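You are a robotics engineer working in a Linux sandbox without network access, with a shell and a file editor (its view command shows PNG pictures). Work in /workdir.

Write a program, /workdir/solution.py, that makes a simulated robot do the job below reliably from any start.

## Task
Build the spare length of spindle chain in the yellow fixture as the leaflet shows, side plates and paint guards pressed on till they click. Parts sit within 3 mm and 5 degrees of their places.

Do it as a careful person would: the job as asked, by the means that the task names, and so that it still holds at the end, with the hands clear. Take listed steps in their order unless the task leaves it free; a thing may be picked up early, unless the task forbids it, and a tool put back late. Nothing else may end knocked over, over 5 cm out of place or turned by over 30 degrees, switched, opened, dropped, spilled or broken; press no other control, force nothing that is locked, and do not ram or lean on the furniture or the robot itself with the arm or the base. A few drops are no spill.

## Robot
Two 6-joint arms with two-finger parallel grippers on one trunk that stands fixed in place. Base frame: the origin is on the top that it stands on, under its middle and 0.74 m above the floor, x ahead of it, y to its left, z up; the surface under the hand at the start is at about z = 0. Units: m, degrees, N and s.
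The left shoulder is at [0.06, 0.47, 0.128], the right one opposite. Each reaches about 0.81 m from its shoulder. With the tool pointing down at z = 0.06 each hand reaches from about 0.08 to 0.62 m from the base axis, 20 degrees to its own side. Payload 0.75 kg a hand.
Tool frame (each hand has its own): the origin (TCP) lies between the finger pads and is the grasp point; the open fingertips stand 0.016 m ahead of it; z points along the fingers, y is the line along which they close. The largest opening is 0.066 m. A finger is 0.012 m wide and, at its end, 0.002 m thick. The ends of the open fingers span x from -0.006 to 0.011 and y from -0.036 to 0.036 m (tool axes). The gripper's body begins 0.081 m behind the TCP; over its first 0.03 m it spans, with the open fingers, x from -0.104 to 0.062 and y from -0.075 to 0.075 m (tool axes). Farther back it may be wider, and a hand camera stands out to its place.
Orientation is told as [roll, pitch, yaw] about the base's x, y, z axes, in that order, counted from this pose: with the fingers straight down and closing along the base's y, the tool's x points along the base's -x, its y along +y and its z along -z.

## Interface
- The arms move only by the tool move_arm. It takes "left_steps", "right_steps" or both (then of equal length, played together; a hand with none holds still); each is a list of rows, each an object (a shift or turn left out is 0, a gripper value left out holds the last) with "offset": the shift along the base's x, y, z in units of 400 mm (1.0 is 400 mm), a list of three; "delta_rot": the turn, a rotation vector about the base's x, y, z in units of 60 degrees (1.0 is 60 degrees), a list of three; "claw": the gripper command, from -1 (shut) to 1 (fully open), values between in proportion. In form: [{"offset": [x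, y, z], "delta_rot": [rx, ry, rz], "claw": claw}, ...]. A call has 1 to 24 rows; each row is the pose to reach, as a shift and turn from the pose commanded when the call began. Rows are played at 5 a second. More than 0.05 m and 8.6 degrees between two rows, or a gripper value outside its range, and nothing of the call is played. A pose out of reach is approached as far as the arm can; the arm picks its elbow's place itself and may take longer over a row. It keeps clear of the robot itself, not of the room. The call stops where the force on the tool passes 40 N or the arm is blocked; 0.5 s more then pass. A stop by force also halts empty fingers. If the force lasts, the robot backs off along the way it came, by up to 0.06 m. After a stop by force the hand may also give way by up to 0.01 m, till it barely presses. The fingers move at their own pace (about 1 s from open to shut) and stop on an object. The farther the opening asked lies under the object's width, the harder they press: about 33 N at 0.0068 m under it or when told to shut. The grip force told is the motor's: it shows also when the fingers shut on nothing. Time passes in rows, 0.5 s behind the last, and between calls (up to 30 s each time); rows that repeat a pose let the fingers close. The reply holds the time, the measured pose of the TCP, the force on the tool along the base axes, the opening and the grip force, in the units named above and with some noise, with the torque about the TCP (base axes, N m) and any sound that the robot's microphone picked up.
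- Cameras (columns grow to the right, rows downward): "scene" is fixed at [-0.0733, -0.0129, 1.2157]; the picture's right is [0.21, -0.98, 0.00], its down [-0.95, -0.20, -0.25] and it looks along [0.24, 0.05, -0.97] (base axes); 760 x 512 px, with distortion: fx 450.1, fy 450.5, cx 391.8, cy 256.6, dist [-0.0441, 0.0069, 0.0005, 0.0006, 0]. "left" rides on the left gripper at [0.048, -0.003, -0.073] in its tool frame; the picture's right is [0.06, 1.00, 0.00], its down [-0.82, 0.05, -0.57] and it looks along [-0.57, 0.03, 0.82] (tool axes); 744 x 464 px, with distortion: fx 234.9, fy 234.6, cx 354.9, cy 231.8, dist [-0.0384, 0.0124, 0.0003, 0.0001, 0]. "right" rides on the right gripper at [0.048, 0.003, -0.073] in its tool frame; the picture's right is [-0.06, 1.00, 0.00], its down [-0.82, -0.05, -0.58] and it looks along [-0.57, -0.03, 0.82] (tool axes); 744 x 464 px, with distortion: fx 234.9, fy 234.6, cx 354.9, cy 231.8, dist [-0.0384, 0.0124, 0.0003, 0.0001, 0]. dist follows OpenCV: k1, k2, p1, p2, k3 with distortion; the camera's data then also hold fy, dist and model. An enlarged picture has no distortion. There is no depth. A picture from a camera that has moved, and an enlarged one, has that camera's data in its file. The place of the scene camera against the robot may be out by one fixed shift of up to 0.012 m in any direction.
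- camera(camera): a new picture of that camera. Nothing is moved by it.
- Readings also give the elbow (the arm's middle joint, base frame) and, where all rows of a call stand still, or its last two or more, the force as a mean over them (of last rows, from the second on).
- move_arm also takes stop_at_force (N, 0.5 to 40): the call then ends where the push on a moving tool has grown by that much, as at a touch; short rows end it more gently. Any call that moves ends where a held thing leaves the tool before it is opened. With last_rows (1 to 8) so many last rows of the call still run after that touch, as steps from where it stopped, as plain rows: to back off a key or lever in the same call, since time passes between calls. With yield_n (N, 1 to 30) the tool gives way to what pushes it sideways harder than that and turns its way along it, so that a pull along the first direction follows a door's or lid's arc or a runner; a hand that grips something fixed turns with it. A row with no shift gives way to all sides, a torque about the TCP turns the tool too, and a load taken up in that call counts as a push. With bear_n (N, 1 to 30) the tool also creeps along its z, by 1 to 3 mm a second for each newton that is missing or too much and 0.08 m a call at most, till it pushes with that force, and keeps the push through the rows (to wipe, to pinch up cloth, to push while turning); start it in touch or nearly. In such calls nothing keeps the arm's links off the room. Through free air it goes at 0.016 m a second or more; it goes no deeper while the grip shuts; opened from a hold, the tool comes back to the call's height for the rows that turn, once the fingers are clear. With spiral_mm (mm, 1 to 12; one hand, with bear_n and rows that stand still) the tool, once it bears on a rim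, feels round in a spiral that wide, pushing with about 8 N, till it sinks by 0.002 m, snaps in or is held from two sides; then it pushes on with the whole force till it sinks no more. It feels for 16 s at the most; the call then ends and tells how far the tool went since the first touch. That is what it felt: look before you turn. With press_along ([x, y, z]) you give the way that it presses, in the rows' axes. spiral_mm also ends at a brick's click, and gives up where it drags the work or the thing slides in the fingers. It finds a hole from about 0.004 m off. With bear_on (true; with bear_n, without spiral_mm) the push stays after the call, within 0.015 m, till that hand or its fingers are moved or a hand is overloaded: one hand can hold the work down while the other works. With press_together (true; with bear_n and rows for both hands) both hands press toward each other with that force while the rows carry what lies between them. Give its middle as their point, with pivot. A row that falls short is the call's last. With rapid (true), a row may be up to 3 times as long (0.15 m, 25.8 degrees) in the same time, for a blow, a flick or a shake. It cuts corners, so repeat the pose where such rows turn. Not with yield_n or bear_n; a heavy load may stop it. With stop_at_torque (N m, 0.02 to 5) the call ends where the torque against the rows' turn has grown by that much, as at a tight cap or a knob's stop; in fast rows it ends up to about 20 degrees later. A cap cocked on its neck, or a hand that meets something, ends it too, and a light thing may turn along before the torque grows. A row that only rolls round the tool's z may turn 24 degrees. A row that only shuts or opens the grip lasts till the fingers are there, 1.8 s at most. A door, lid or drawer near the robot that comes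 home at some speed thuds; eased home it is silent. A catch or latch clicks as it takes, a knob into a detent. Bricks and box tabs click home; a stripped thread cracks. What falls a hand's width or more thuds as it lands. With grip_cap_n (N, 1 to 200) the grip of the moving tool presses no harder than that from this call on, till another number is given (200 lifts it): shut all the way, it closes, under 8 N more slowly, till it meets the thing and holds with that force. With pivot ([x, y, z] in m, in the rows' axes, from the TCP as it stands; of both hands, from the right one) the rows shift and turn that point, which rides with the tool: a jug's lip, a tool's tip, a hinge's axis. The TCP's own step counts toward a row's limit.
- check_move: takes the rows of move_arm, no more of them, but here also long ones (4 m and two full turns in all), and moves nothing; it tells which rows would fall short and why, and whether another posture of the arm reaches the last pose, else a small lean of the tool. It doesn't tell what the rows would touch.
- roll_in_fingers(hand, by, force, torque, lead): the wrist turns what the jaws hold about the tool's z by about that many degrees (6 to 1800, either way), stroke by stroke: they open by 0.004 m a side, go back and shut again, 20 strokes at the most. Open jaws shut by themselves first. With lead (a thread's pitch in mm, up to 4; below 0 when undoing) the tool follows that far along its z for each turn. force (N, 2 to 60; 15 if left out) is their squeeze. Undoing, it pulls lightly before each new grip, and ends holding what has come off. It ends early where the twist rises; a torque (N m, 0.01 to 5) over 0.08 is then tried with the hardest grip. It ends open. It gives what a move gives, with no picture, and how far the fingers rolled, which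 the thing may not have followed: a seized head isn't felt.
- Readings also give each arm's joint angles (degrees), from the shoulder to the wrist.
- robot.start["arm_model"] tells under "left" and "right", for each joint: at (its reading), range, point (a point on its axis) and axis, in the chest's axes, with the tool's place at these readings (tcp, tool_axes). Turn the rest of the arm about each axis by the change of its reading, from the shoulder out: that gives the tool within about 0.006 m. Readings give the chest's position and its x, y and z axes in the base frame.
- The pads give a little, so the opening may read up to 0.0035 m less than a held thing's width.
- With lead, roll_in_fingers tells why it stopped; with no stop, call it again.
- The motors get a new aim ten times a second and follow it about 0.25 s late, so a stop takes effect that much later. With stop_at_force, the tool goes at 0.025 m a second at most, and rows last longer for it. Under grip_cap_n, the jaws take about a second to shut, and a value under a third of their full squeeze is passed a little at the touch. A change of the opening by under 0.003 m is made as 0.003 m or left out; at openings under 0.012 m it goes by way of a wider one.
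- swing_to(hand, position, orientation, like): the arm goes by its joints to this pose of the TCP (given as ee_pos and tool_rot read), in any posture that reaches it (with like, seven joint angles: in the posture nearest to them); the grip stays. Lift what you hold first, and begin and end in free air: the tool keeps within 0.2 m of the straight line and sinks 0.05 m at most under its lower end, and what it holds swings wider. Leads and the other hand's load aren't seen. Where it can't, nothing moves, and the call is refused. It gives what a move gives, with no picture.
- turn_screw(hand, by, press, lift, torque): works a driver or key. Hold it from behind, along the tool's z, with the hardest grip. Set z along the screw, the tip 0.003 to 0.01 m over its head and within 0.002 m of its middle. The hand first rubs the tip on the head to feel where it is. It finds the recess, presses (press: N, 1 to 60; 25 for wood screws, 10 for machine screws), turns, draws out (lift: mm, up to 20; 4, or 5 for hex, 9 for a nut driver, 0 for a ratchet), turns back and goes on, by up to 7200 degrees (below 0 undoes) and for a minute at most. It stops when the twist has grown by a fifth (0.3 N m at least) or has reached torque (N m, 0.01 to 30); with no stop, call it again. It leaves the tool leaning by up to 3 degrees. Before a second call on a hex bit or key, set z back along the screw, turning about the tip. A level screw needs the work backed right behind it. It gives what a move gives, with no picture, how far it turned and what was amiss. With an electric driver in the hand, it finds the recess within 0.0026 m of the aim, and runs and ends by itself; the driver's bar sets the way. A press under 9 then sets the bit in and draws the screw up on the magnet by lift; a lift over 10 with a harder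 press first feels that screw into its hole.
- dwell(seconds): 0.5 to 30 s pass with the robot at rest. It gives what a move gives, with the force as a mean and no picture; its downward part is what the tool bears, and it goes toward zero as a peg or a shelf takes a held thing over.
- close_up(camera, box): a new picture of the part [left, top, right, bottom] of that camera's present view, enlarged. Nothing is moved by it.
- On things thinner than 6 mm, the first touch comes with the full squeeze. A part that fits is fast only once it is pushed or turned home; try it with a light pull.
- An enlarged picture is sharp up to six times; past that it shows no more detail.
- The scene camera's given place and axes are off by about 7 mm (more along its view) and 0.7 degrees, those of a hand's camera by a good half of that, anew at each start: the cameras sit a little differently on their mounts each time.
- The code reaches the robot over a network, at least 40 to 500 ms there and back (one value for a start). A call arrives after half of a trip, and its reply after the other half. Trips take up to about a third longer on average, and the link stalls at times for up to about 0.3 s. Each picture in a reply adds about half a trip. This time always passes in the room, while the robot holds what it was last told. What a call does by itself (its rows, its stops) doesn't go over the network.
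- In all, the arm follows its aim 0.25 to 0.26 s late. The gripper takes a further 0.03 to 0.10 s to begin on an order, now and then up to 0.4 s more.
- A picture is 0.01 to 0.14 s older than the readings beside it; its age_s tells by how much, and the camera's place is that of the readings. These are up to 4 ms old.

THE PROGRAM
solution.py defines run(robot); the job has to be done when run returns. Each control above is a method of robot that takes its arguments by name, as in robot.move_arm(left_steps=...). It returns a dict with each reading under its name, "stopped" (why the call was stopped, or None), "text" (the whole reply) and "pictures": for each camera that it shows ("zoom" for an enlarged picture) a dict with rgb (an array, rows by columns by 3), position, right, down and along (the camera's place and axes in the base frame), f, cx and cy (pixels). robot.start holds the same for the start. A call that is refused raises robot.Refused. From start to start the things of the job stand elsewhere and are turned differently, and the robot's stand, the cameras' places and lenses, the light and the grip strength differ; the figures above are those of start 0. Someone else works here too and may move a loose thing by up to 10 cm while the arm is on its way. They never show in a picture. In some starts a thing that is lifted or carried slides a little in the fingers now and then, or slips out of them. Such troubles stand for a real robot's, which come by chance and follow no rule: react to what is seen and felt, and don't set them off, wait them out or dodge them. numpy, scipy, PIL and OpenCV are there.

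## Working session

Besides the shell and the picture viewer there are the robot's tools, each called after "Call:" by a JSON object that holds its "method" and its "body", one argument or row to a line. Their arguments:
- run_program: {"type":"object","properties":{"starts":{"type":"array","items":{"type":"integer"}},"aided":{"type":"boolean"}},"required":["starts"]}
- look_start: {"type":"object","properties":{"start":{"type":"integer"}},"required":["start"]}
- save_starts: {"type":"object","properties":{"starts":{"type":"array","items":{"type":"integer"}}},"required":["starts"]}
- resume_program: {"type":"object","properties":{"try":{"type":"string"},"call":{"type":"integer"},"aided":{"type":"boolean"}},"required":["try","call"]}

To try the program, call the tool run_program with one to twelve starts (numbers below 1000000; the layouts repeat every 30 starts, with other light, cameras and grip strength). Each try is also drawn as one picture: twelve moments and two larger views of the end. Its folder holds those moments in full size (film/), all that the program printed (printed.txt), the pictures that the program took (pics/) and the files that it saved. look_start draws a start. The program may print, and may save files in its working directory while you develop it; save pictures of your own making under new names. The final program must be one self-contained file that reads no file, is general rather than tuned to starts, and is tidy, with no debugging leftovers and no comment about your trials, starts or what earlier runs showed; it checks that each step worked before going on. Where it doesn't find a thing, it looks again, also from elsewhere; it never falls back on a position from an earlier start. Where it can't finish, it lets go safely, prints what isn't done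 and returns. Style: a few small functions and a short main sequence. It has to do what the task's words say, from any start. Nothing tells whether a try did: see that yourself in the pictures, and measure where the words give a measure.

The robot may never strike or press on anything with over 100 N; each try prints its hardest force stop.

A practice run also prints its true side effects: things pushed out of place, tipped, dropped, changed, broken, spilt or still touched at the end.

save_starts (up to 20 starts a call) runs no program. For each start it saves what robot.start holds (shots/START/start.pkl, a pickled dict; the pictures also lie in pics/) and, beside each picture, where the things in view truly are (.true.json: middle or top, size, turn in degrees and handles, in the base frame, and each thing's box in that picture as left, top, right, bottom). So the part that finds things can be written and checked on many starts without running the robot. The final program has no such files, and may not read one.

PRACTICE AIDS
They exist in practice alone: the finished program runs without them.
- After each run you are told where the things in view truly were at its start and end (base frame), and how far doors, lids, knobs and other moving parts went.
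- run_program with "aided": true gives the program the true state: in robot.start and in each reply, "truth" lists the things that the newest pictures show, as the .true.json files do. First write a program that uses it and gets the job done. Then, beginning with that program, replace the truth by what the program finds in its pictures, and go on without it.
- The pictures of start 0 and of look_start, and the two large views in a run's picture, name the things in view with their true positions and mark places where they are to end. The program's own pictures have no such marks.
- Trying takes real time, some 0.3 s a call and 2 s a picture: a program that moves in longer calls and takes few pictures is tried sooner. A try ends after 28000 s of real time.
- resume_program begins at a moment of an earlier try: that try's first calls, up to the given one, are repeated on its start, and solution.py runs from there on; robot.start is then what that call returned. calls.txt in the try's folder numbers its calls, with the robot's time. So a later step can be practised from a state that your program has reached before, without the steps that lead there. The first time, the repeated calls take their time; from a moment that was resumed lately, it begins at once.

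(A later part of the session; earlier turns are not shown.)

Call:
{"method": "run_program", "body": {
  "starts": [1,14,10,16,32,45,33,35,38,41,47,34]
}}

```text
start 1: the program ran to its end; ended at 1720 s after 581 calls; force stops 0; side effects: none; picture: runs/021_start1/film.png
truly, at the start (base frame, m): pin link middle [0.17, 0.048, 0.023], turned 111.0 degrees; pin link middle [0.318, 0.362, 0.023], turned -31.0 degrees; pin link middle [0.234, 0.355, 0.023], turned -151.0 degrees; roller link middle [0.346, 0.277, 0.009], turned -34.0 degrees; roller link middle [0.142, 0.147, 0.009], turned -113.0 degrees; roller link middle [0.335, 0.434, 0.009], turned 89.0 degrees; roller link middle [0.38, 0.372, 0.009], turned 62.0 degrees; black spindle middle [0.388, 0.148, 0.077], turned 88.0 degrees; silver spindle middle [0.381, -0.052, 0.089], turned 88.0 degrees; black spindle middle [0.386, 0.098, 0.077], turned 88.0 degrees; black spindle middle [0.384, 0.048, 0.077], turned 88.0 degrees; silver spindle middle [0.379, -0.102, 0.089], turned 88.0 degrees; black spindle middle [0.382, -0.002, 0.077], turned 88.0 degrees; side plate middle [0.181, -0.129, 0.022], turned -82.0 degrees; side plate middle [0.227, -0.122, 0.022], turned -82.0 degrees; side plate middle [0.272, -0.115, 0.022], turned -82.0 degrees
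truly, at the end (base frame, m): pin link middle [0.258, 0.09, 0.035], turned 90.0 degrees; pin link middle [0.258, 0.161, 0.035], turned 90.0 degrees; pin link middle [0.215, 0.027, 0.012], turned 97.0 degrees; roller link middle [0.346, 0.277, 0.009], turned -34.0 degrees; roller link middle [0.142, 0.147, 0.009], turned -113.0 degrees; roller link middle [0.335, 0.434, 0.009], turned 89.0 degrees; roller link middle [0.38, 0.372, 0.009], turned 62.0 degrees; black spindle middle [0.388, 0.148, 0.077], turned 88.0 degrees; silver spindle middle [0.381, -0.052, 0.089], turned 88.0 degrees; black spindle middle [0.386, 0.098, 0.077], turned 88.0 degrees; black spindle middle [0.384, 0.048, 0.077], turned 88.0 degrees; silver spindle middle [0.379, -0.102, 0.089], turned 88.0 degrees; black spindle middle [0.382, -0.002, 0.077], turned 88.0 degrees; side plate middle [0.181, -0.129, 0.022], turned -82.0 degrees; side plate middle [0.227, -0.122, 0.022], turned -82.0 degrees; side plate middle [0.272, -0.115, 0.022], turned -82.0 degrees
Trying again: forced drop
Trying again: forced drop over the fixture
Trying again: a pin link is not to be found
Trying again: a pin link is not to be found
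Trying again: a pin link is not to be found
Trying again: a pin link is not to be found
Trying again: a pin link is not to be found
Trying again: a pin link is not to be found
Trying again: a pin link is not to be found
Trying again: a pin link is not to be found
Trying again: a pin link is not to be found
Trying again: a pin link is not to be found
Not done: 1 x pin link, 4 x roller link, 3 x side plate, 2 x silver spindle, 4 x black spindle, 4 x paint guard

start 14: the program ran to its end; ended at 238 s after 106 calls; force stops 0; side effects: none; picture: runs/021_start14/film.png
truly, at the start (base frame, m): pin link middle [0.399, 0.132, 0.023], turned -37.0 degrees; pin link middle [0.053, 0.133, 0.023], turned 132.0 degrees; pin link middle [0.389, 0.273, 0.023], turned -170.0 degrees; roller link middle [0.127, 0.262, 0.009], turned -4.0 degrees; roller link middle [0.194, -0.139, 0.009], turned -67.0 degrees; roller link middle [0.38, 0.015, 0.009], turned 84.0 degrees; roller link middle [0.171, 0.113, 0.009], turned -90.0 degrees; black spindle middle [0.433, 0.063, 0.077], turned 92.0 degrees; silver spindle middle [0.438, -0.137, 0.089], turned 92.0 degrees; black spindle middle [0.434, 0.013, 0.077], turned 92.0 degrees; black spindle middle [0.435, -0.037, 0.077], turned 92.0 degrees; silver spindle middle [0.44, -0.187, 0.089], turned 92.0 degrees; black spindle middle [0.437, -0.087, 0.077], turned 92.0 degrees; side plate middle [0.218, -0.276, 0.022], turned -69.0 degrees; side plate middle [0.261, -0.26, 0.022], turned -69.0 degrees; side plate middle [0.304, -0.244, 0.022], turned -69.0 degrees
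truly, at the end (base frame, m): pin link middle [0.258, -0.009, 0.035], turned 90.0 degrees; pin link middle [0.005, 0.117, 0.006], turned 117.0 degrees; pin link middle [0.258, 0.06, 0.035], turned -90.0 degrees; roller link middle [0.127, 0.262, 0.009], turned -4.0 degrees; roller link middle [0.194, -0.139, 0.009], turned -67.0 degrees; roller link middle [0.38, 0.015, 0.009], turned 84.0 degrees; roller link middle [0.171, 0.113, 0.009], turned -90.0 degrees; black spindle middle [0.433, 0.063, 0.077], turned 92.0 degrees; silver spindle middle [0.438, -0.137, 0.089], turned 92.0 degrees; black spindle middle [0.434, 0.013, 0.077], turned 92.0 degrees; black spindle middle [0.435, -0.037, 0.077], turned 92.0 degrees; silver spindle middle [0.44, -0.187, 0.089], turned 92.0 degrees; black spindle middle [0.437, -0.087, 0.077], turned 92.0 degrees; side plate middle [0.218, -0.276, 0.022], turned -69.0 degrees; side plate middle [0.261, -0.26, 0.022], turned -69.0 degrees; side plate middle [0.304, -0.244, 0.022], turned -69.0 degrees
Trying again: forced drop
Trying again: no hand can bring a pin link to its place
Trying again: no hand can bring a pin link to its place
Trying again: no hand can bring a pin link to its place
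Trying again: no hand can bring a pin link to its place
Trying again: no hand can bring a pin link to its place
Trying again: no hand can bring a pin link to its place
Trying again: no hand can bring a pin link to its place
Trying again: no hand can bring a pin link to its place
Trying again: no hand can bring a pin link to its place
Trying again: no hand can bring a pin link to its place
Trying again: no hand can bring a pin link to its place
Not done: 1 x pin link, 4 x roller link, 3 x side plate, 2 x silver spindle, 4 x black spindle, 4 x paint guard

start 10: the program ran to its end; ended at 1057 s after 357 calls; force stops 0; side effects: none; picture: runs/021_start10/film.png
truly, at the start (base frame, m): pin link middle [0.157, -0.107, 0.023], turned 10.0 degrees; pin link middle [0.325, 0.192, 0.023], turned -128.0 degrees; pin link middle [0.014, 0.127, 0.023], turned 131.0 degrees; roller link middle [0.117, 0.118, 0.009], turned 26.0 degrees; roller link middle [0.391, 0.154, 0.009], turned -138.0 degrees; roller link middle [0.092, 0.053, 0.009], turned -20.0 degrees; roller link middle [0.338, -0.085, 0.009], turned 147.0 degrees; black spindle middle [0.415, 0.016, 0.077], turned 93.0 degrees; silver spindle middle [0.426, -0.183, 0.089], turned 93.0 degrees; black spindle middle [0.417, -0.033, 0.077], turned 93.0 degrees; black spindle middle [0.42, -0.083, 0.077], turned 93.0 degrees; silver spindle middle [0.429, -0.233, 0.089], turned 93.0 degrees; black spindle middle [0.423, -0.133, 0.077], turned 93.0 degrees; side plate middle [0.255, -0.255, 0.022], turned -94.0 degrees; side plate middle [0.301, -0.258, 0.022], turned -94.0 degrees; side plate middle [0.346, -0.262, 0.022], turned -94.0 degrees
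truly, at the end (base frame, m): pin link middle [0.258, -0.08, 0.035], turned -90.0 degrees; pin link middle [0.295, 0.206, 0.006], turned -121.0 degrees; pin link middle [0.258, 0.06, 0.035], turned 90.0 degrees; roller link middle [0.117, 0.118, 0.009], turned 26.0 degrees; roller link middle [0.391, 0.154, 0.009], turned -138.0 degrees; roller link middle [0.092, 0.053, 0.009], turned -20.0 degrees; roller link middle [0.338, -0.085, 0.009], turned 147.0 degrees; black spindle middle [0.415, 0.016, 0.077], turned 93.0 degrees; silver spindle middle [0.426, -0.183, 0.089], turned 93.0 degrees; black spindle middle [0.417, -0.033, 0.077], turned 93.0 degrees; black spindle middle [0.42, -0.083, 0.077], turned 93.0 degrees; silver spindle middle [0.429, -0.233, 0.089], turned 93.0 degrees; black spindle middle [0.423, -0.133, 0.077], turned 93.0 degrees; side plate middle [0.255, -0.255, 0.022], turned -94.0 degrees; side plate middle [0.301, -0.258, 0.022], turned -94.0 degrees; side plate middle [0.346, -0.262, 0.022], turned -94.0 degrees
Trying again: forced drop
Trying again: a pin link is not to be found
Trying again: a pin link is not to be found
Trying again: a pin link is not to be found
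Trying again: a pin link is not to be found
Trying again: no hand can bring a pin link to its place
Trying again: no hand can bring a pin link to its place
Trying again: no hand can bring a pin link to its place
Trying again: no hand can bring a pin link to its place
Trying again: no hand can bring a pin link to its place
Trying again: no hand can bring a pin link to its place
Trying again: no hand can bring a pin link to its place
Not done: 1 x pin link, 4 x roller link, 3 x side plate, 2 x silver spindle, 4 x black spindle, 4 x paint guard

start 16: the program ran to its end; ended at 1885 s after 909 calls; force stops 0; side effects: none; picture: runs/021_start16/film.png
truly, at the start (base frame, m): pin link middle [0.3, 0.168, 0.023], turned 166.0 degrees; pin link middle [0.133, -0.056, 0.023], turned 167.0 degrees; roller link middle [0.127, 0.014, 0.009], turned 157.0 degrees; roller link middle [0.212, 0.155, 0.009], turned 64.0 degrees; roller link middle [0.35, 0.098, 0.009], turned -132.0 degrees; roller link middle [0.266, 0.209, 0.009], turned 179.0 degrees; black spindle middle [0.387, -0.024, 0.077], turned 97.0 degrees; silver spindle middle [0.411, -0.222, 0.089], turned 97.0 degrees; black spindle middle [0.393, -0.073, 0.077], turned 97.0 degrees; black spindle middle [0.399, -0.123, 0.077], turned 97.0 degrees; silver spindle middle [0.417, -0.272, 0.089], turned 97.0 degrees; black spindle middle [0.405, -0.173, 0.077], turned 97.0 degrees; side plate middle [0.217, -0.266, 0.022], turned -75.0 degrees; side plate middle [0.262, -0.254, 0.022], turned -75.0 degrees; side plate middle [0.306, -0.242, 0.022], turned -75.0 degrees; paint guard middle [0.028, 0.193, 0.01], turned 72.0 degrees
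truly, at the end (base frame, m): pin link middle [0.258, -0.01, 0.035], turned 89.0 degrees; pin link middle [0.258, -0.08, 0.035], turned 90.0 degrees; pin link middle [0.259, 0.06, 0.035], turned -90.0 degrees; roller link middle [0.258, -0.115, 0.024], turned -90.0 degrees; roller link middle [0.258, 0.025, 0.024], turned 89.0 degrees; roller link middle [0.258, 0.096, 0.024], turned 90.0 degrees; roller link middle [0.258, -0.045, 0.024], turned -90.0 degrees; black spindle middle [0.258, -0.028, 0.103], turned 71.0 degrees; silver spindle middle [0.259, 0.043, 0.115], turned 60.0 degrees; black spindle middle [0.258, 0.078, 0.103], turned 116.0 degrees; black spindle middle [0.259, 0.007, 0.103], turned 59.0 degrees; silver spindle middle [0.258, -0.063, 0.115], turned 42.0 degrees; black spindle middle [0.257, -0.098, 0.103], turned -152.0 degrees; side plate middle [0.259, 0.06, 0.035], turned 91.0 degrees; side plate middle [0.258, -0.01, 0.035], turned -91.0 degrees; side plate middle [0.258, -0.08, 0.035], turned -90.0 degrees
Trying again: forced drop
Trying again: forced drop
Trying again: forced drop
Trying again: forced drop
Trying again: forced drop
Trying again: a black spindle is not where it was
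Trying again: forced drop
Trying again: forced drop over the fixture
The chain is built.

start 32: the program ran to its end; ended at 366 s after 140 calls; force stops 0; side effects: none; picture: runs/021_start32/film.png
truly, at the start (base frame, m): pin link middle [0.337, 0.09, 0.023], turned 30.0 degrees; pin link middle [0.289, 0.205, 0.023], turned -126.0 degrees; pin link middle [0.125, 0.056, 0.023], turned -54.0 degrees; roller link middle [0.399, 0.117, 0.009], turned 95.0 degrees; roller link middle [0.141, -0.015, 0.009], turned -147.0 degrees; roller link middle [0.268, 0.331, 0.009], turned 130.0 degrees; roller link middle [0.089, 0.231, 0.009], turned -146.0 degrees; black spindle middle [0.436, -0.016, 0.077], turned 80.0 degrees; silver spindle middle [0.403, -0.213, 0.089], turned 80.0 degrees; black spindle middle [0.428, -0.065, 0.077], turned 80.0 degrees; black spindle middle [0.42, -0.114, 0.077], turned 80.0 degrees; silver spindle middle [0.395, -0.262, 0.089], turned 80.0 degrees; black spindle middle [0.411, -0.163, 0.077], turned 80.0 degrees; side plate middle [0.182, -0.222, 0.022], turned -97.0 degrees; side plate middle [0.228, -0.228, 0.022], turned -97.0 degrees; side plate middle [0.273, -0.233, 0.022], turned -97.0 degrees
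truly, at the end (base frame, m): pin link middle [0.258, -0.009, 0.035], turned -90.0 degrees; pin link middle [0.347, 0.107, 0.006], turned -135.0 degrees; pin link middle [0.258, 0.06, 0.035], turned -90.0 degrees; roller link middle [0.399, 0.117, 0.009], turned 95.0 degrees; roller link middle [0.141, -0.015, 0.009], turned -147.0 degrees; roller link middle [0.268, 0.331, 0.009], turned 130.0 degrees; roller link middle [0.089, 0.231, 0.009], turned -146.0 degrees; black spindle middle [0.436, -0.016, 0.077], turned 80.0 degrees; silver spindle middle [0.403, -0.213, 0.089], turned 80.0 degrees; black spindle middle [0.428, -0.065, 0.077], turned 80.0 degrees; black spindle middle [0.42, -0.114, 0.077], turned 80.0 degrees; silver spindle middle [0.395, -0.262, 0.089], turned 80.0 degrees; black spindle middle [0.411, -0.163, 0.077], turned 80.0 degrees; side plate middle [0.182, -0.222, 0.022], turned -97.0 degrees; side plate middle [0.228, -0.228, 0.022], turned -97.0 degrees; side plate middle [0.273, -0.233, 0.022], turned -97.0 degrees
Trying again: forced drop
Trying again: the left arm stopped: stopped in row 6 (left hand): the held thing left the tool; the commanded pose is now the measured one
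Trying again: no hand can bring a pin link to its place
Trying again: no hand can bring a pin link to its place
Trying again: no hand can bring a pin link to its place
Trying again: no hand can bring a pin link to its place
Trying again: no hand can bring a pin link to its place
Trying again: no hand can bring a pin link to its place
Trying again: no hand can bring a pin link to its place
Trying again: no hand can bring a pin link to its place
Trying again: no hand can bring a pin link to its place
Trying again: no hand can bring a pin link to its place
Not done: 1 x pin link, 4 x roller link, 3 x side plate, 2 x silver spindle, 4 x black spindle, 4 x paint guard

start 45: the program ran to its end; ended at 2515 s after 1028 calls; force stops 0; side effects: none; picture: runs/021_start45/film.png
truly, at the start (base frame, m): pin link middle [0.434, 0.368, 0.023], turned 110.0 degrees; pin link middle [0.353, 0.06, 0.023], turned 89.0 degrees; pin link middle [0.157, 0.016, 0.023], turned 108.0 degrees; roller link middle [0.239, 0.224, 0.009], turned -170.0 degrees; roller link middle [0.151, 0.113, 0.009], turned -58.0 degrees; roller link middle [0.341, 0.207, 0.009], turned 61.0 degrees; roller link middle [0.426, 0.076, 0.009], turned 163.0 degrees; silver spindle middle [0.448, -0.193, 0.089], turned 92.0 degrees; black spindle middle [0.444, -0.043, 0.077], turned 92.0 degrees; black spindle middle [0.445, -0.093, 0.077], turned 92.0 degrees; silver spindle middle [0.449, -0.243, 0.089], turned 92.0 degrees; black spindle middle [0.446, -0.143, 0.077], turned 92.0 degrees; side plate middle [0.167, -0.232, 0.022], turned -104.0 degrees; side plate middle [0.211, -0.243, 0.022], turned -104.0 degrees; side plate middle [0.256, -0.254, 0.022], turned -104.0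 degrees; paint guard middle [0.12, -0.062, 0.01], turned -153.0 degrees
truly, at the end (base frame, m): pin link middle [0.258, -0.08, 0.035], turned 90.0 degrees; pin link middle [0.258, -0.009, 0.035], turned 90.0 degrees; pin link middle [0.258, 0.061, 0.035], turned 90.0 degrees; roller link middle [0.258, -0.115, 0.024], turned -91.0 degrees; roller link middle [0.258, 0.026, 0.024], turned -90.0 degrees; roller link middle [0.258, 0.096, 0.024], turned 90.0 degrees; roller link middle [0.258, -0.045, 0.024], turned 90.0 degrees; black spindle middle [0.435, 0.057, 0.077], turned 81.0 degrees; silver spindle middle [0.218, -0.119, 0.028], turned -95.0 degrees; black spindle middle [0.427, 0.008, 0.077], turned 81.0 degrees; black spindle middle [0.419, -0.041, 0.077], turned 81.0 degrees; silver spindle middle [0.295, -0.204, 0.013], turned 123.0 degrees; black spindle middle [0.411, -0.091, 0.077], turned 81.0 degrees; side plate middle [0.258, -0.009, 0.035], turned -90.0 degrees; side plate middle [0.258, -0.08, 0.035], turned -90.0 degrees; side plate middle [0.258, 0.061, 0.035], turned 90.0 degrees
Trying again: forced drop
Trying again: forced drop
Trying again: forced drop
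Trying again: forced drop
Trying again: forced drop
Trying again: a silver spindle is not where it was
Trying again: a silver spindle does not go in
Trying again: the right arm stopped: stopped in row 8 (right hand): the held thing left the tool; the commanded pose is now the measured one
Trying again: a silver spindle is not to be found
Trying again: a silver spindle is not to be found
Trying again: a silver spindle is not to be found
Trying again: a silver spindle is not to be found
Trying again: a silver spindle is not to be found
Trying again: a silver spindle is not to be found
Trying again: a silver spindle is not to be found
Trying again: a silver spindle is not to be found
Not done: 2 x silver spindle, 4 x black spindle, 4 x paint guard

start 33: the program ran to its end; ended at 1699 s after 857 calls; force stops 1, the hardest at 41 N; side effects: none; picture: runs/021_start33/film.png
truly, at the start (base frame, m): pin link middle [0.161, 0.027, 0.023], turned -29.0 degrees; pin link middle [0.449, 0.156, 0.023], turned 9.0 degrees; pin link middle [0.435, 0.212, 0.023], turned 95.0 degrees; roller link middle [0.091, 0.164, 0.009], turned 2.0 degrees; roller link middle [0.26, 0.235, 0.009], turned -36.0 degrees; roller link middle [0.343, 0.068, 0.009], turned -88.0 degrees; roller link middle [0.188, 0.239, 0.009], turned -92.0 degrees; black spindle middle [0.447, 0.047, 0.077], turned 81.0 degrees; silver spindle middle [0.416, -0.151, 0.089], turned 81.0 degrees; black spindle middle [0.439, -0.003, 0.077], turned 81.0 degrees; black spindle middle [0.431, -0.052, 0.077], turned 81.0 degrees; silver spindle middle [0.408, -0.2, 0.089], turned 81.0 degrees; black spindle middle [0.424, -0.102, 0.077], turned 81.0 degrees; side plate middle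 [0.163, -0.175, 0.022], turned -104.0 degrees; side plate middle [0.208, -0.186, 0.022], turned -104.0 degrees; side plate middle [0.253, -0.197, 0.022], turned -104.0 degrees
truly, at the end (base frame, m): pin link middle [0.258, 0.11, 0.035], turned 89.0 degrees; pin link middle [0.257, -0.031, 0.035], turned 90.0 degrees; pin link middle [0.258, 0.04, 0.035], turned 90.0 degrees; roller link middle [0.258, 0.075, 0.024], turned -91.0 degrees; roller link middle [0.258, 0.005, 0.024], turned -91.0 degrees; roller link middle [0.258, 0.146, 0.024], turned -90.0 degrees; roller link middle [0.258, -0.066, 0.024], turned 91.0 degrees; black spindle middle [0.258, 0.128, 0.103], turned -3.0 degrees; silver spindle middle [0.257, -0.013, 0.115], turned -147.0 degrees; black spindle middle [0.258, 0.022, 0.103], turned 122.0 degrees; black spindle middle [0.257, 0.057, 0.103], turned 105.0 degrees; silver spindle middle [0.258, 0.093, 0.115], turned 163.0 degrees; black spindle middle [0.258, -0.048, 0.103], turned 101.0 degrees; side plate middle [0.258, 0.04, 0.035], turned 90.0 degrees; side plate middle [0.258, 0.11, 0.035], turned 89.0 degrees; side plate middle [0.257, -0.031, 0.035], turned -90.0 degrees
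Trying again: forced drop
Trying again: forced drop
Trying again: forced drop
Trying again: forced drop
Trying again: forced drop
Trying again: the right arm stopped: stopped in row 11 (right hand): the force on the tool passed its limit at 41 N (the readings are from after the stop); the commanded pose is now the measured one
Trying again: forced drop
The chain is built.

start 35: the program ran to its end; ended at 250 s after 106 calls; force stops 0; side effects: none; picture: runs/021_start35/film.png
truly, at the start (base frame, m): pin link middle [0.134, 0.234, 0.023], turned -129.0 degrees; pin link middle [0.418, 0.066, 0.023], turned -28.0 degrees; pin link middle [0.34, -0.142, 0.023], turned 61.0 degrees; roller link middle [0.33, 0.018, 0.009], turned 71.0 degrees; roller link middle [0.22, 0.313, 0.009], turned -113.0 degrees; roller link middle [0.29, 0.349, 0.009], turned 46.0 degrees; roller link middle [0.337, 0.271, 0.009], turned 94.0 degrees; black spindle middle [0.443, -0.032, 0.077], turned 87.0 degrees; silver spindle middle [0.432, -0.231, 0.089], turned 87.0 degrees; black spindle middle [0.44, -0.082, 0.077], turned 87.0 degrees; black spindle middle [0.437, -0.132, 0.077], turned 87.0 degrees; silver spindle middle [0.429, -0.281, 0.089], turned 87.0 degrees; black spindle middle [0.434, -0.182, 0.077], turned 87.0 degrees; side plate middle [0.251, -0.248, 0.022], turned -89.0 degrees; side plate middle [0.297, -0.246, 0.022], turned -89.0 degrees; side plate middle [0.343, -0.245, 0.022], turned -89.0 degrees
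truly, at the end (base frame, m): pin link middle [0.258, 0.061, 0.035], turned 90.0 degrees; pin link middle [0.409, 0.04, 0.006], turned -20.0 degrees; pin link middle [0.258, -0.08, 0.035], turned -89.0 degrees; roller link middle [0.33, 0.018, 0.009], turned 71.0 degrees; roller link middle [0.22, 0.313, 0.009], turned -113.0 degrees; roller link middle [0.29, 0.349, 0.009], turned 46.0 degrees; roller link middle [0.337, 0.271, 0.009], turned 94.0 degrees; black spindle middle [0.443, -0.032, 0.077], turned 87.0 degrees; silver spindle middle [0.432, -0.231, 0.089], turned 87.0 degrees; black spindle middle [0.44, -0.082, 0.077], turned 87.0 degrees; black spindle middle [0.437, -0.132, 0.077], turned 87.0 degrees; silver spindle middle [0.429, -0.281, 0.089], turned 87.0 degrees; black spindle middle [0.434, -0.182, 0.077], turned 87.0 degrees; side plate middle [0.251, -0.248, 0.022], turned -89.0 degrees; side plate middle [0.297, -0.246, 0.022], turned -89.0 degrees; side plate middle [0.343, -0.245, 0.022], turned -89.0 degrees
Trying again: forced drop
Trying again: no hand can bring a pin link to its place
Trying again: no hand can bring a pin link to its place
Trying again: no hand can bring a pin link to its place
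Trying again: no hand can bring a pin link to its place
Trying again: no hand can bring a pin link to its place
Trying again: no hand can bring a pin link to its place
Trying again: no hand can bring a pin link to its place
Trying again: no hand can bring a pin link to its place
Trying again: no hand can bring a pin link to its place
Trying again: no hand can bring a pin link to its place
Trying again: no hand can bring a pin link to its place
Not done: 1 x pin link, 4 x roller link, 3 x side plate, 2 x silver spindle, 4 x black spindle, 4 x paint guard

start 38: the program ran to its end; ended at 362 s after 137 calls; force stops 0; side effects: none; picture: runs/021_start38/film.png
truly, at the start (base frame, m): pin link middle [0.379, 0.263, 0.023], turned -41.0 degrees; pin link middle [0.115, 0.213, 0.023], turned -40.0 degrees; pin link middle [0.138, 0.013, 0.023], turned -171.0 degrees; roller link middle [0.311, -0.048, 0.009], turned 86.0 degrees; roller link middle [0.141, -0.039, 0.009], turned -140.0 degrees; roller link middle [0.261, 0.229, 0.009], turned 84.0 degrees; roller link middle [0.437, 0.068, 0.009], turned -80.0 degrees; black spindle middle [0.407, -0.044, 0.077], turned 99.0 degrees; silver spindle middle [0.44, -0.242, 0.089], turned 99.0 degrees; black spindle middle [0.415, -0.094, 0.077], turned 99.0 degrees; black spindle middle [0.424, -0.143, 0.077], turned 99.0 degrees; silver spindle middle [0.448, -0.291, 0.089], turned 99.0 degrees; black spindle middle [0.432, -0.192, 0.077], turned 99.0 degrees; side plate middle [0.229, -0.266, 0.022], turned -87.0 degrees; side plate middle [0.274, -0.263, 0.022], turned -87.0 degrees; side plate middle [0.32, -0.261, 0.022], turned -87.0 degrees
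truly, at the end (base frame, m): pin link middle [0.258, 0.061, 0.035], turned -90.0 degrees; pin link middle [0.258, -0.01, 0.035], turned -90.0 degrees; pin link middle [0.124, 0.041, 0.006], turned -172.0 degrees; roller link middle [0.311, -0.048, 0.009], turned 86.0 degrees; roller link middle [0.141, -0.039, 0.009], turned -140.0 degrees; roller link middle [0.261, 0.229, 0.009], turned 84.0 degrees; roller link middle [0.437, 0.068, 0.009], turned -80.0 degrees; black spindle middle [0.407, -0.044, 0.077], turned 99.0 degrees; silver spindle middle [0.44, -0.242, 0.089], turned 99.0 degrees; black spindle middle [0.415, -0.094, 0.077], turned 99.0 degrees; black spindle middle [0.424, -0.143, 0.077], turned 99.0 degrees; silver spindle middle [0.448, -0.291, 0.089], turned 99.0 degrees; black spindle middle [0.432, -0.192, 0.077], turned 99.0 degrees; side plate middle [0.229, -0.266, 0.022], turned -87.0 degrees; side plate middle [0.274, -0.263, 0.022], turned -87.0 degrees; side plate middle [0.32, -0.261, 0.022], turned -87.0 degrees
Trying again: forced drop
Trying again: no hand can bring a pin link to its place
Trying again: no hand can bring a pin link to its place
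Trying again: no hand can bring a pin link to its place
Trying again: no hand can bring a pin link to its place
Trying again: no hand can bring a pin link to its place
Trying again: no hand can bring a pin link to its place
Trying again: no hand can bring a pin link to its place
Trying again: no hand can bring a pin link to its place
Trying again: no hand can bring a pin link to its place
Trying again: no hand can bring a pin link to its place
Trying again: no hand can bring a pin link to its place
Not done: 1 x pin link, 4 x roller link, 3 x side plate, 2 x silver spindle, 4 x black spindle, 4 x paint guard

start 41: the program ran to its end; ended at 558 s after 281 calls; force stops 0; side effects: none; picture: runs/021_start41/film.png
truly, at the start (base frame, m): pin link middle [0.14, -0.01, 0.023], turned 133.0 degrees; pin link middle [0.446, 0.265, 0.023], turned -120.0 degrees; pin link middle [0.401, 0.167, 0.023], turned -2.0 degrees; roller link middle [0.364, 0.083, 0.009], turned 2.0 degrees; roller link middle [0.431, 0.101, 0.009], turned 136.0 degrees; roller link middle [0.217, 0.25, 0.009], turned 50.0 degrees; roller link middle [0.22, 0.169, 0.009], turned 85.0 degrees; black spindle middle [0.439, 0.035, 0.077], turned 89.0 degrees; silver spindle middle [0.434, -0.165, 0.089], turned 89.0 degrees; black spindle middle [0.438, -0.015, 0.077], turned 89.0 degrees; black spindle middle [0.436, -0.065, 0.077], turned 89.0 degrees; silver spindle middle [0.433, -0.215, 0.089], turned 89.0 degrees; black spindle middle [0.435, -0.115, 0.077], turned 89.0 degrees; side plate middle [0.167, -0.26, 0.022], turned -90.0 degrees; side plate middle [0.213, -0.259, 0.022], turned -90.0 degrees; side plate middle [0.259, -0.259, 0.022], turned -90.0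 degrees
truly, at the end (base frame, m): pin link middle [0.258, -0.081, 0.035], turned 92.0 degrees; pin link middle [0.258, -0.01, 0.035], turned -90.0 degrees; pin link middle [0.258, 0.06, 0.035], turned 90.0 degrees; roller link middle [0.258, 0.024, 0.024], turned -90.0 degrees; roller link middle [0.258, -0.046, 0.024], turned 90.0 degrees; roller link middle [0.205, 0.261, 0.008], turned 51.0 degrees; roller link middle [0.258, 0.095, 0.024], turned 90.0 degrees; black spindle middle [0.439, 0.035, 0.077], turned 89.0 degrees; silver spindle middle [0.434, -0.165, 0.089], turned 89.0 degrees; black spindle middle [0.438, -0.015, 0.077], turned 89.0 degrees; black spindle middle [0.436, -0.065, 0.077], turned 89.0 degrees; silver spindle middle [0.433, -0.215, 0.089], turned 89.0 degrees; black spindle middle [0.435, -0.115, 0.077], turned 89.0 degrees; side plate middle [0.167, -0.26, 0.022], turned -90.0 degrees; side plate middle [0.213, -0.259, 0.022], turned -90.0 degrees; side plate middle [0.259, -0.259, 0.022], turned -90.0 degrees
Trying again: forced drop
Trying again: forced drop
Trying again: a roller link is not where it was
Trying again: no hand can bring a roller link to its place
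Trying again: no hand can bring a roller link to its place
Trying again: no hand can bring a roller link to its place
Trying again: no hand can bring a roller link to its place
Trying again: no hand can bring a roller link to its place
Trying again: no hand can bring a roller link to its place
Trying again: no hand can bring a roller link to its place
Trying again: no hand can bring a roller link to its place
Trying again: no hand can bring a roller link to its place
Trying again: no hand can bring a roller link to its place
Not done: 1 x roller link, 3 x side plate, 2 x silver spindle, 4 x black spindle, 4 x paint guard

start 47: the program ran to its end; ended at 617 s after 278 calls; force stops 0; side effects: none; picture: runs/021_start47/film.png
truly, at the start (base frame, m): pin link middle [0.155, 0.172, 0.023], turned -102.0 degrees; pin link middle [0.313, -0.104, 0.023], turned 93.0 degrees; pin link middle [0.177, -0.043, 0.023], turned -174.0 degrees; roller link middle [0.428, 0.243, 0.009], turned -43.0 degrees; roller link middle [0.154, -0.139, 0.009], turned 177.0 degrees; roller link middle [0.334, 0.334, 0.009], turned -49.0 degrees; roller link middle [0.14, 0.108, 0.009], turned -40.0 degrees; black spindle middle [0.398, 0.119, 0.077], turned 97.0 degrees; silver spindle middle [0.422, -0.08, 0.089], turned 97.0 degrees; black spindle middle [0.404, 0.069, 0.077], turned 97.0 degrees; black spindle middle [0.41, 0.019, 0.077], turned 97.0 degrees; silver spindle middle [0.428, -0.13, 0.089], turned 97.0 degrees; black spindle middle [0.416, -0.03, 0.077], turned 97.0 degrees; side plate middle [0.103, -0.225, 0.022], turned -85.0 degrees; side plate middle [0.149, -0.221, 0.022], turned -85.0 degrees; side plate middle [0.194, -0.216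, 0.022], turned -85.0 degrees
truly, at the end (base frame, m): pin link middle [0.258, 0.06, 0.035], turned -91.0 degrees; pin link middle [0.258, -0.011, 0.035], turned 91.0 degrees; pin link middle [0.258, -0.08, 0.035], turned 90.0 degrees; roller link middle [0.258, 0.096, 0.024], turned -89.0 degrees; roller link middle [0.258, -0.115, 0.024], turned -90.0 degrees; roller link middle [0.258, 0.024, 0.024], turned 90.0 degrees; roller link middle [0.193, 0.063, 0.008], turned -82.0 degrees; black spindle middle [0.398, 0.119, 0.077], turned 97.0 degrees; silver spindle middle [0.422, -0.08, 0.089], turned 97.0 degrees; black spindle middle [0.404, 0.069, 0.077], turned 97.0 degrees; black spindle middle [0.41, 0.019, 0.077], turned 97.0 degrees; silver spindle middle [0.428, -0.13, 0.089], turned 97.0 degrees; black spindle middle [0.416, -0.03, 0.077], turned 97.0 degrees; side plate middle [0.103, -0.225, 0.022], turned -85.0 degrees; side plate middle [0.149, -0.221, 0.022], turned -85.0 degrees; side plate middle [0.194, -0.216, 0.022], turned -85.0 degrees
Trying again: forced drop
Trying again: forced drop
Trying again: the left arm stopped: stopped in row 8 (left hand): the held thing left the tool; the commanded pose is now the measured one
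Trying again: no hand can bring a roller link to its place
Trying again: no hand can bring a roller link to its place
Trying again: no hand can bring a roller link to its place
Trying again: no hand can bring a roller link to its place
Trying again: no hand can bring a roller link to its place
Trying again: no hand can bring a roller link to its place
Trying again: no hand can bring a roller link to its place
Trying again: no hand can bring a roller link to its place
Trying again: no hand can bring a roller link to its place
Trying again: no hand can bring a roller link to its place
Not done: 1 x roller link, 3 x side plate, 2 x silver spindle, 4 x black spindle, 4 x paint guard

start 34: the program ran to its end; ended at 810 s after 427 calls; force stops 0; side effects: none; picture: runs/021_start34/film.png
truly, at the start (base frame, m): pin link middle [0.234, 0.278, 0.023], turned -112.0 degrees; pin link middle [0.202, -0.064, 0.023], turned -34.0 degrees; pin link middle [0.167, 0.304, 0.023], turned -171.0 degrees; roller link middle [0.249, 0.194, 0.009], turned 125.0 degrees; roller link middle [0.159, 0.01, 0.009], turned 112.0 degrees; roller link middle [0.143, 0.134, 0.009], turned -168.0 degrees; roller link middle [0.34, 0.016, 0.009], turned 36.0 degrees; black spindle middle [0.413, -0.017, 0.077], turned 91.0 degrees; silver spindle middle [0.417, -0.217, 0.089], turned 91.0 degrees; black spindle middle [0.414, -0.067, 0.077], turned 91.0 degrees; black spindle middle [0.415, -0.117, 0.077], turned 91.0 degrees; silver spindle middle [0.418, -0.267, 0.089], turned 91.0 degrees; black spindle middle [0.416, -0.167, 0.077], turned 91.0 degrees; side plate middle [0.101, -0.225, 0.022], turned -99.0 degrees; side plate middle [0.146, -0.232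, 0.022], turned -99.0 degrees; side plate middle [0.192, -0.239, 0.022], turned -99.0 degrees
truly, at the end (base frame, m): pin link middle [0.259, 0.061, 0.035], turned -90.0 degrees; pin link middle [0.258, -0.08, 0.035], turned -90.0 degrees; pin link middle [0.258, -0.009, 0.035], turned 90.0 degrees; roller link middle [0.258, -0.115, 0.024], turned -91.0 degrees; roller link middle [0.259, 0.096, 0.024], turned 90.0 degrees; roller link middle [0.258, 0.025, 0.024], turned 90.0 degrees; roller link middle [0.259, -0.045, 0.024], turned 90.0 degrees; black spindle middle [0.413, -0.017, 0.077], turned 91.0 degrees; silver spindle middle [0.417, -0.217, 0.089], turned 91.0 degrees; black spindle middle [0.414, -0.067, 0.077], turned 91.0 degrees; black spindle middle [0.415, -0.117, 0.077], turned 91.0 degrees; silver spindle middle [0.418, -0.267, 0.089], turned 91.0 degrees; black spindle middle [0.416, -0.167, 0.077], turned 91.0 degrees; side plate middle [0.258, -0.009, 0.035], turned -90.0 degrees; side plate middle [0.258, -0.08, 0.035], turned -91.0 degrees; side plate middle [0.211, -0.237, 0.009], turned -72.0 degrees
Trying again: forced drop
Trying again: forced drop
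Trying again: forced drop
Trying again: forced drop
Trying again: no hand can bring a side plate to its place
Trying again: no hand can bring a side plate to its place
Trying again: no hand can bring a side plate to its place
Trying again: no hand can bring a side plate to its place
Trying again: no hand can bring a side plate to its place
Trying again: no hand can bring a side plate to its place
Trying again: no hand can bring a side plate to its place
Trying again: no hand can bring a side plate to its place
Trying again: no hand can bring a side plate to its place
Trying again: no hand can bring a side plate to its place
Not done: 1 x side plate, 2 x silver spindle, 4 x black spindle, 4 x paint guard
```

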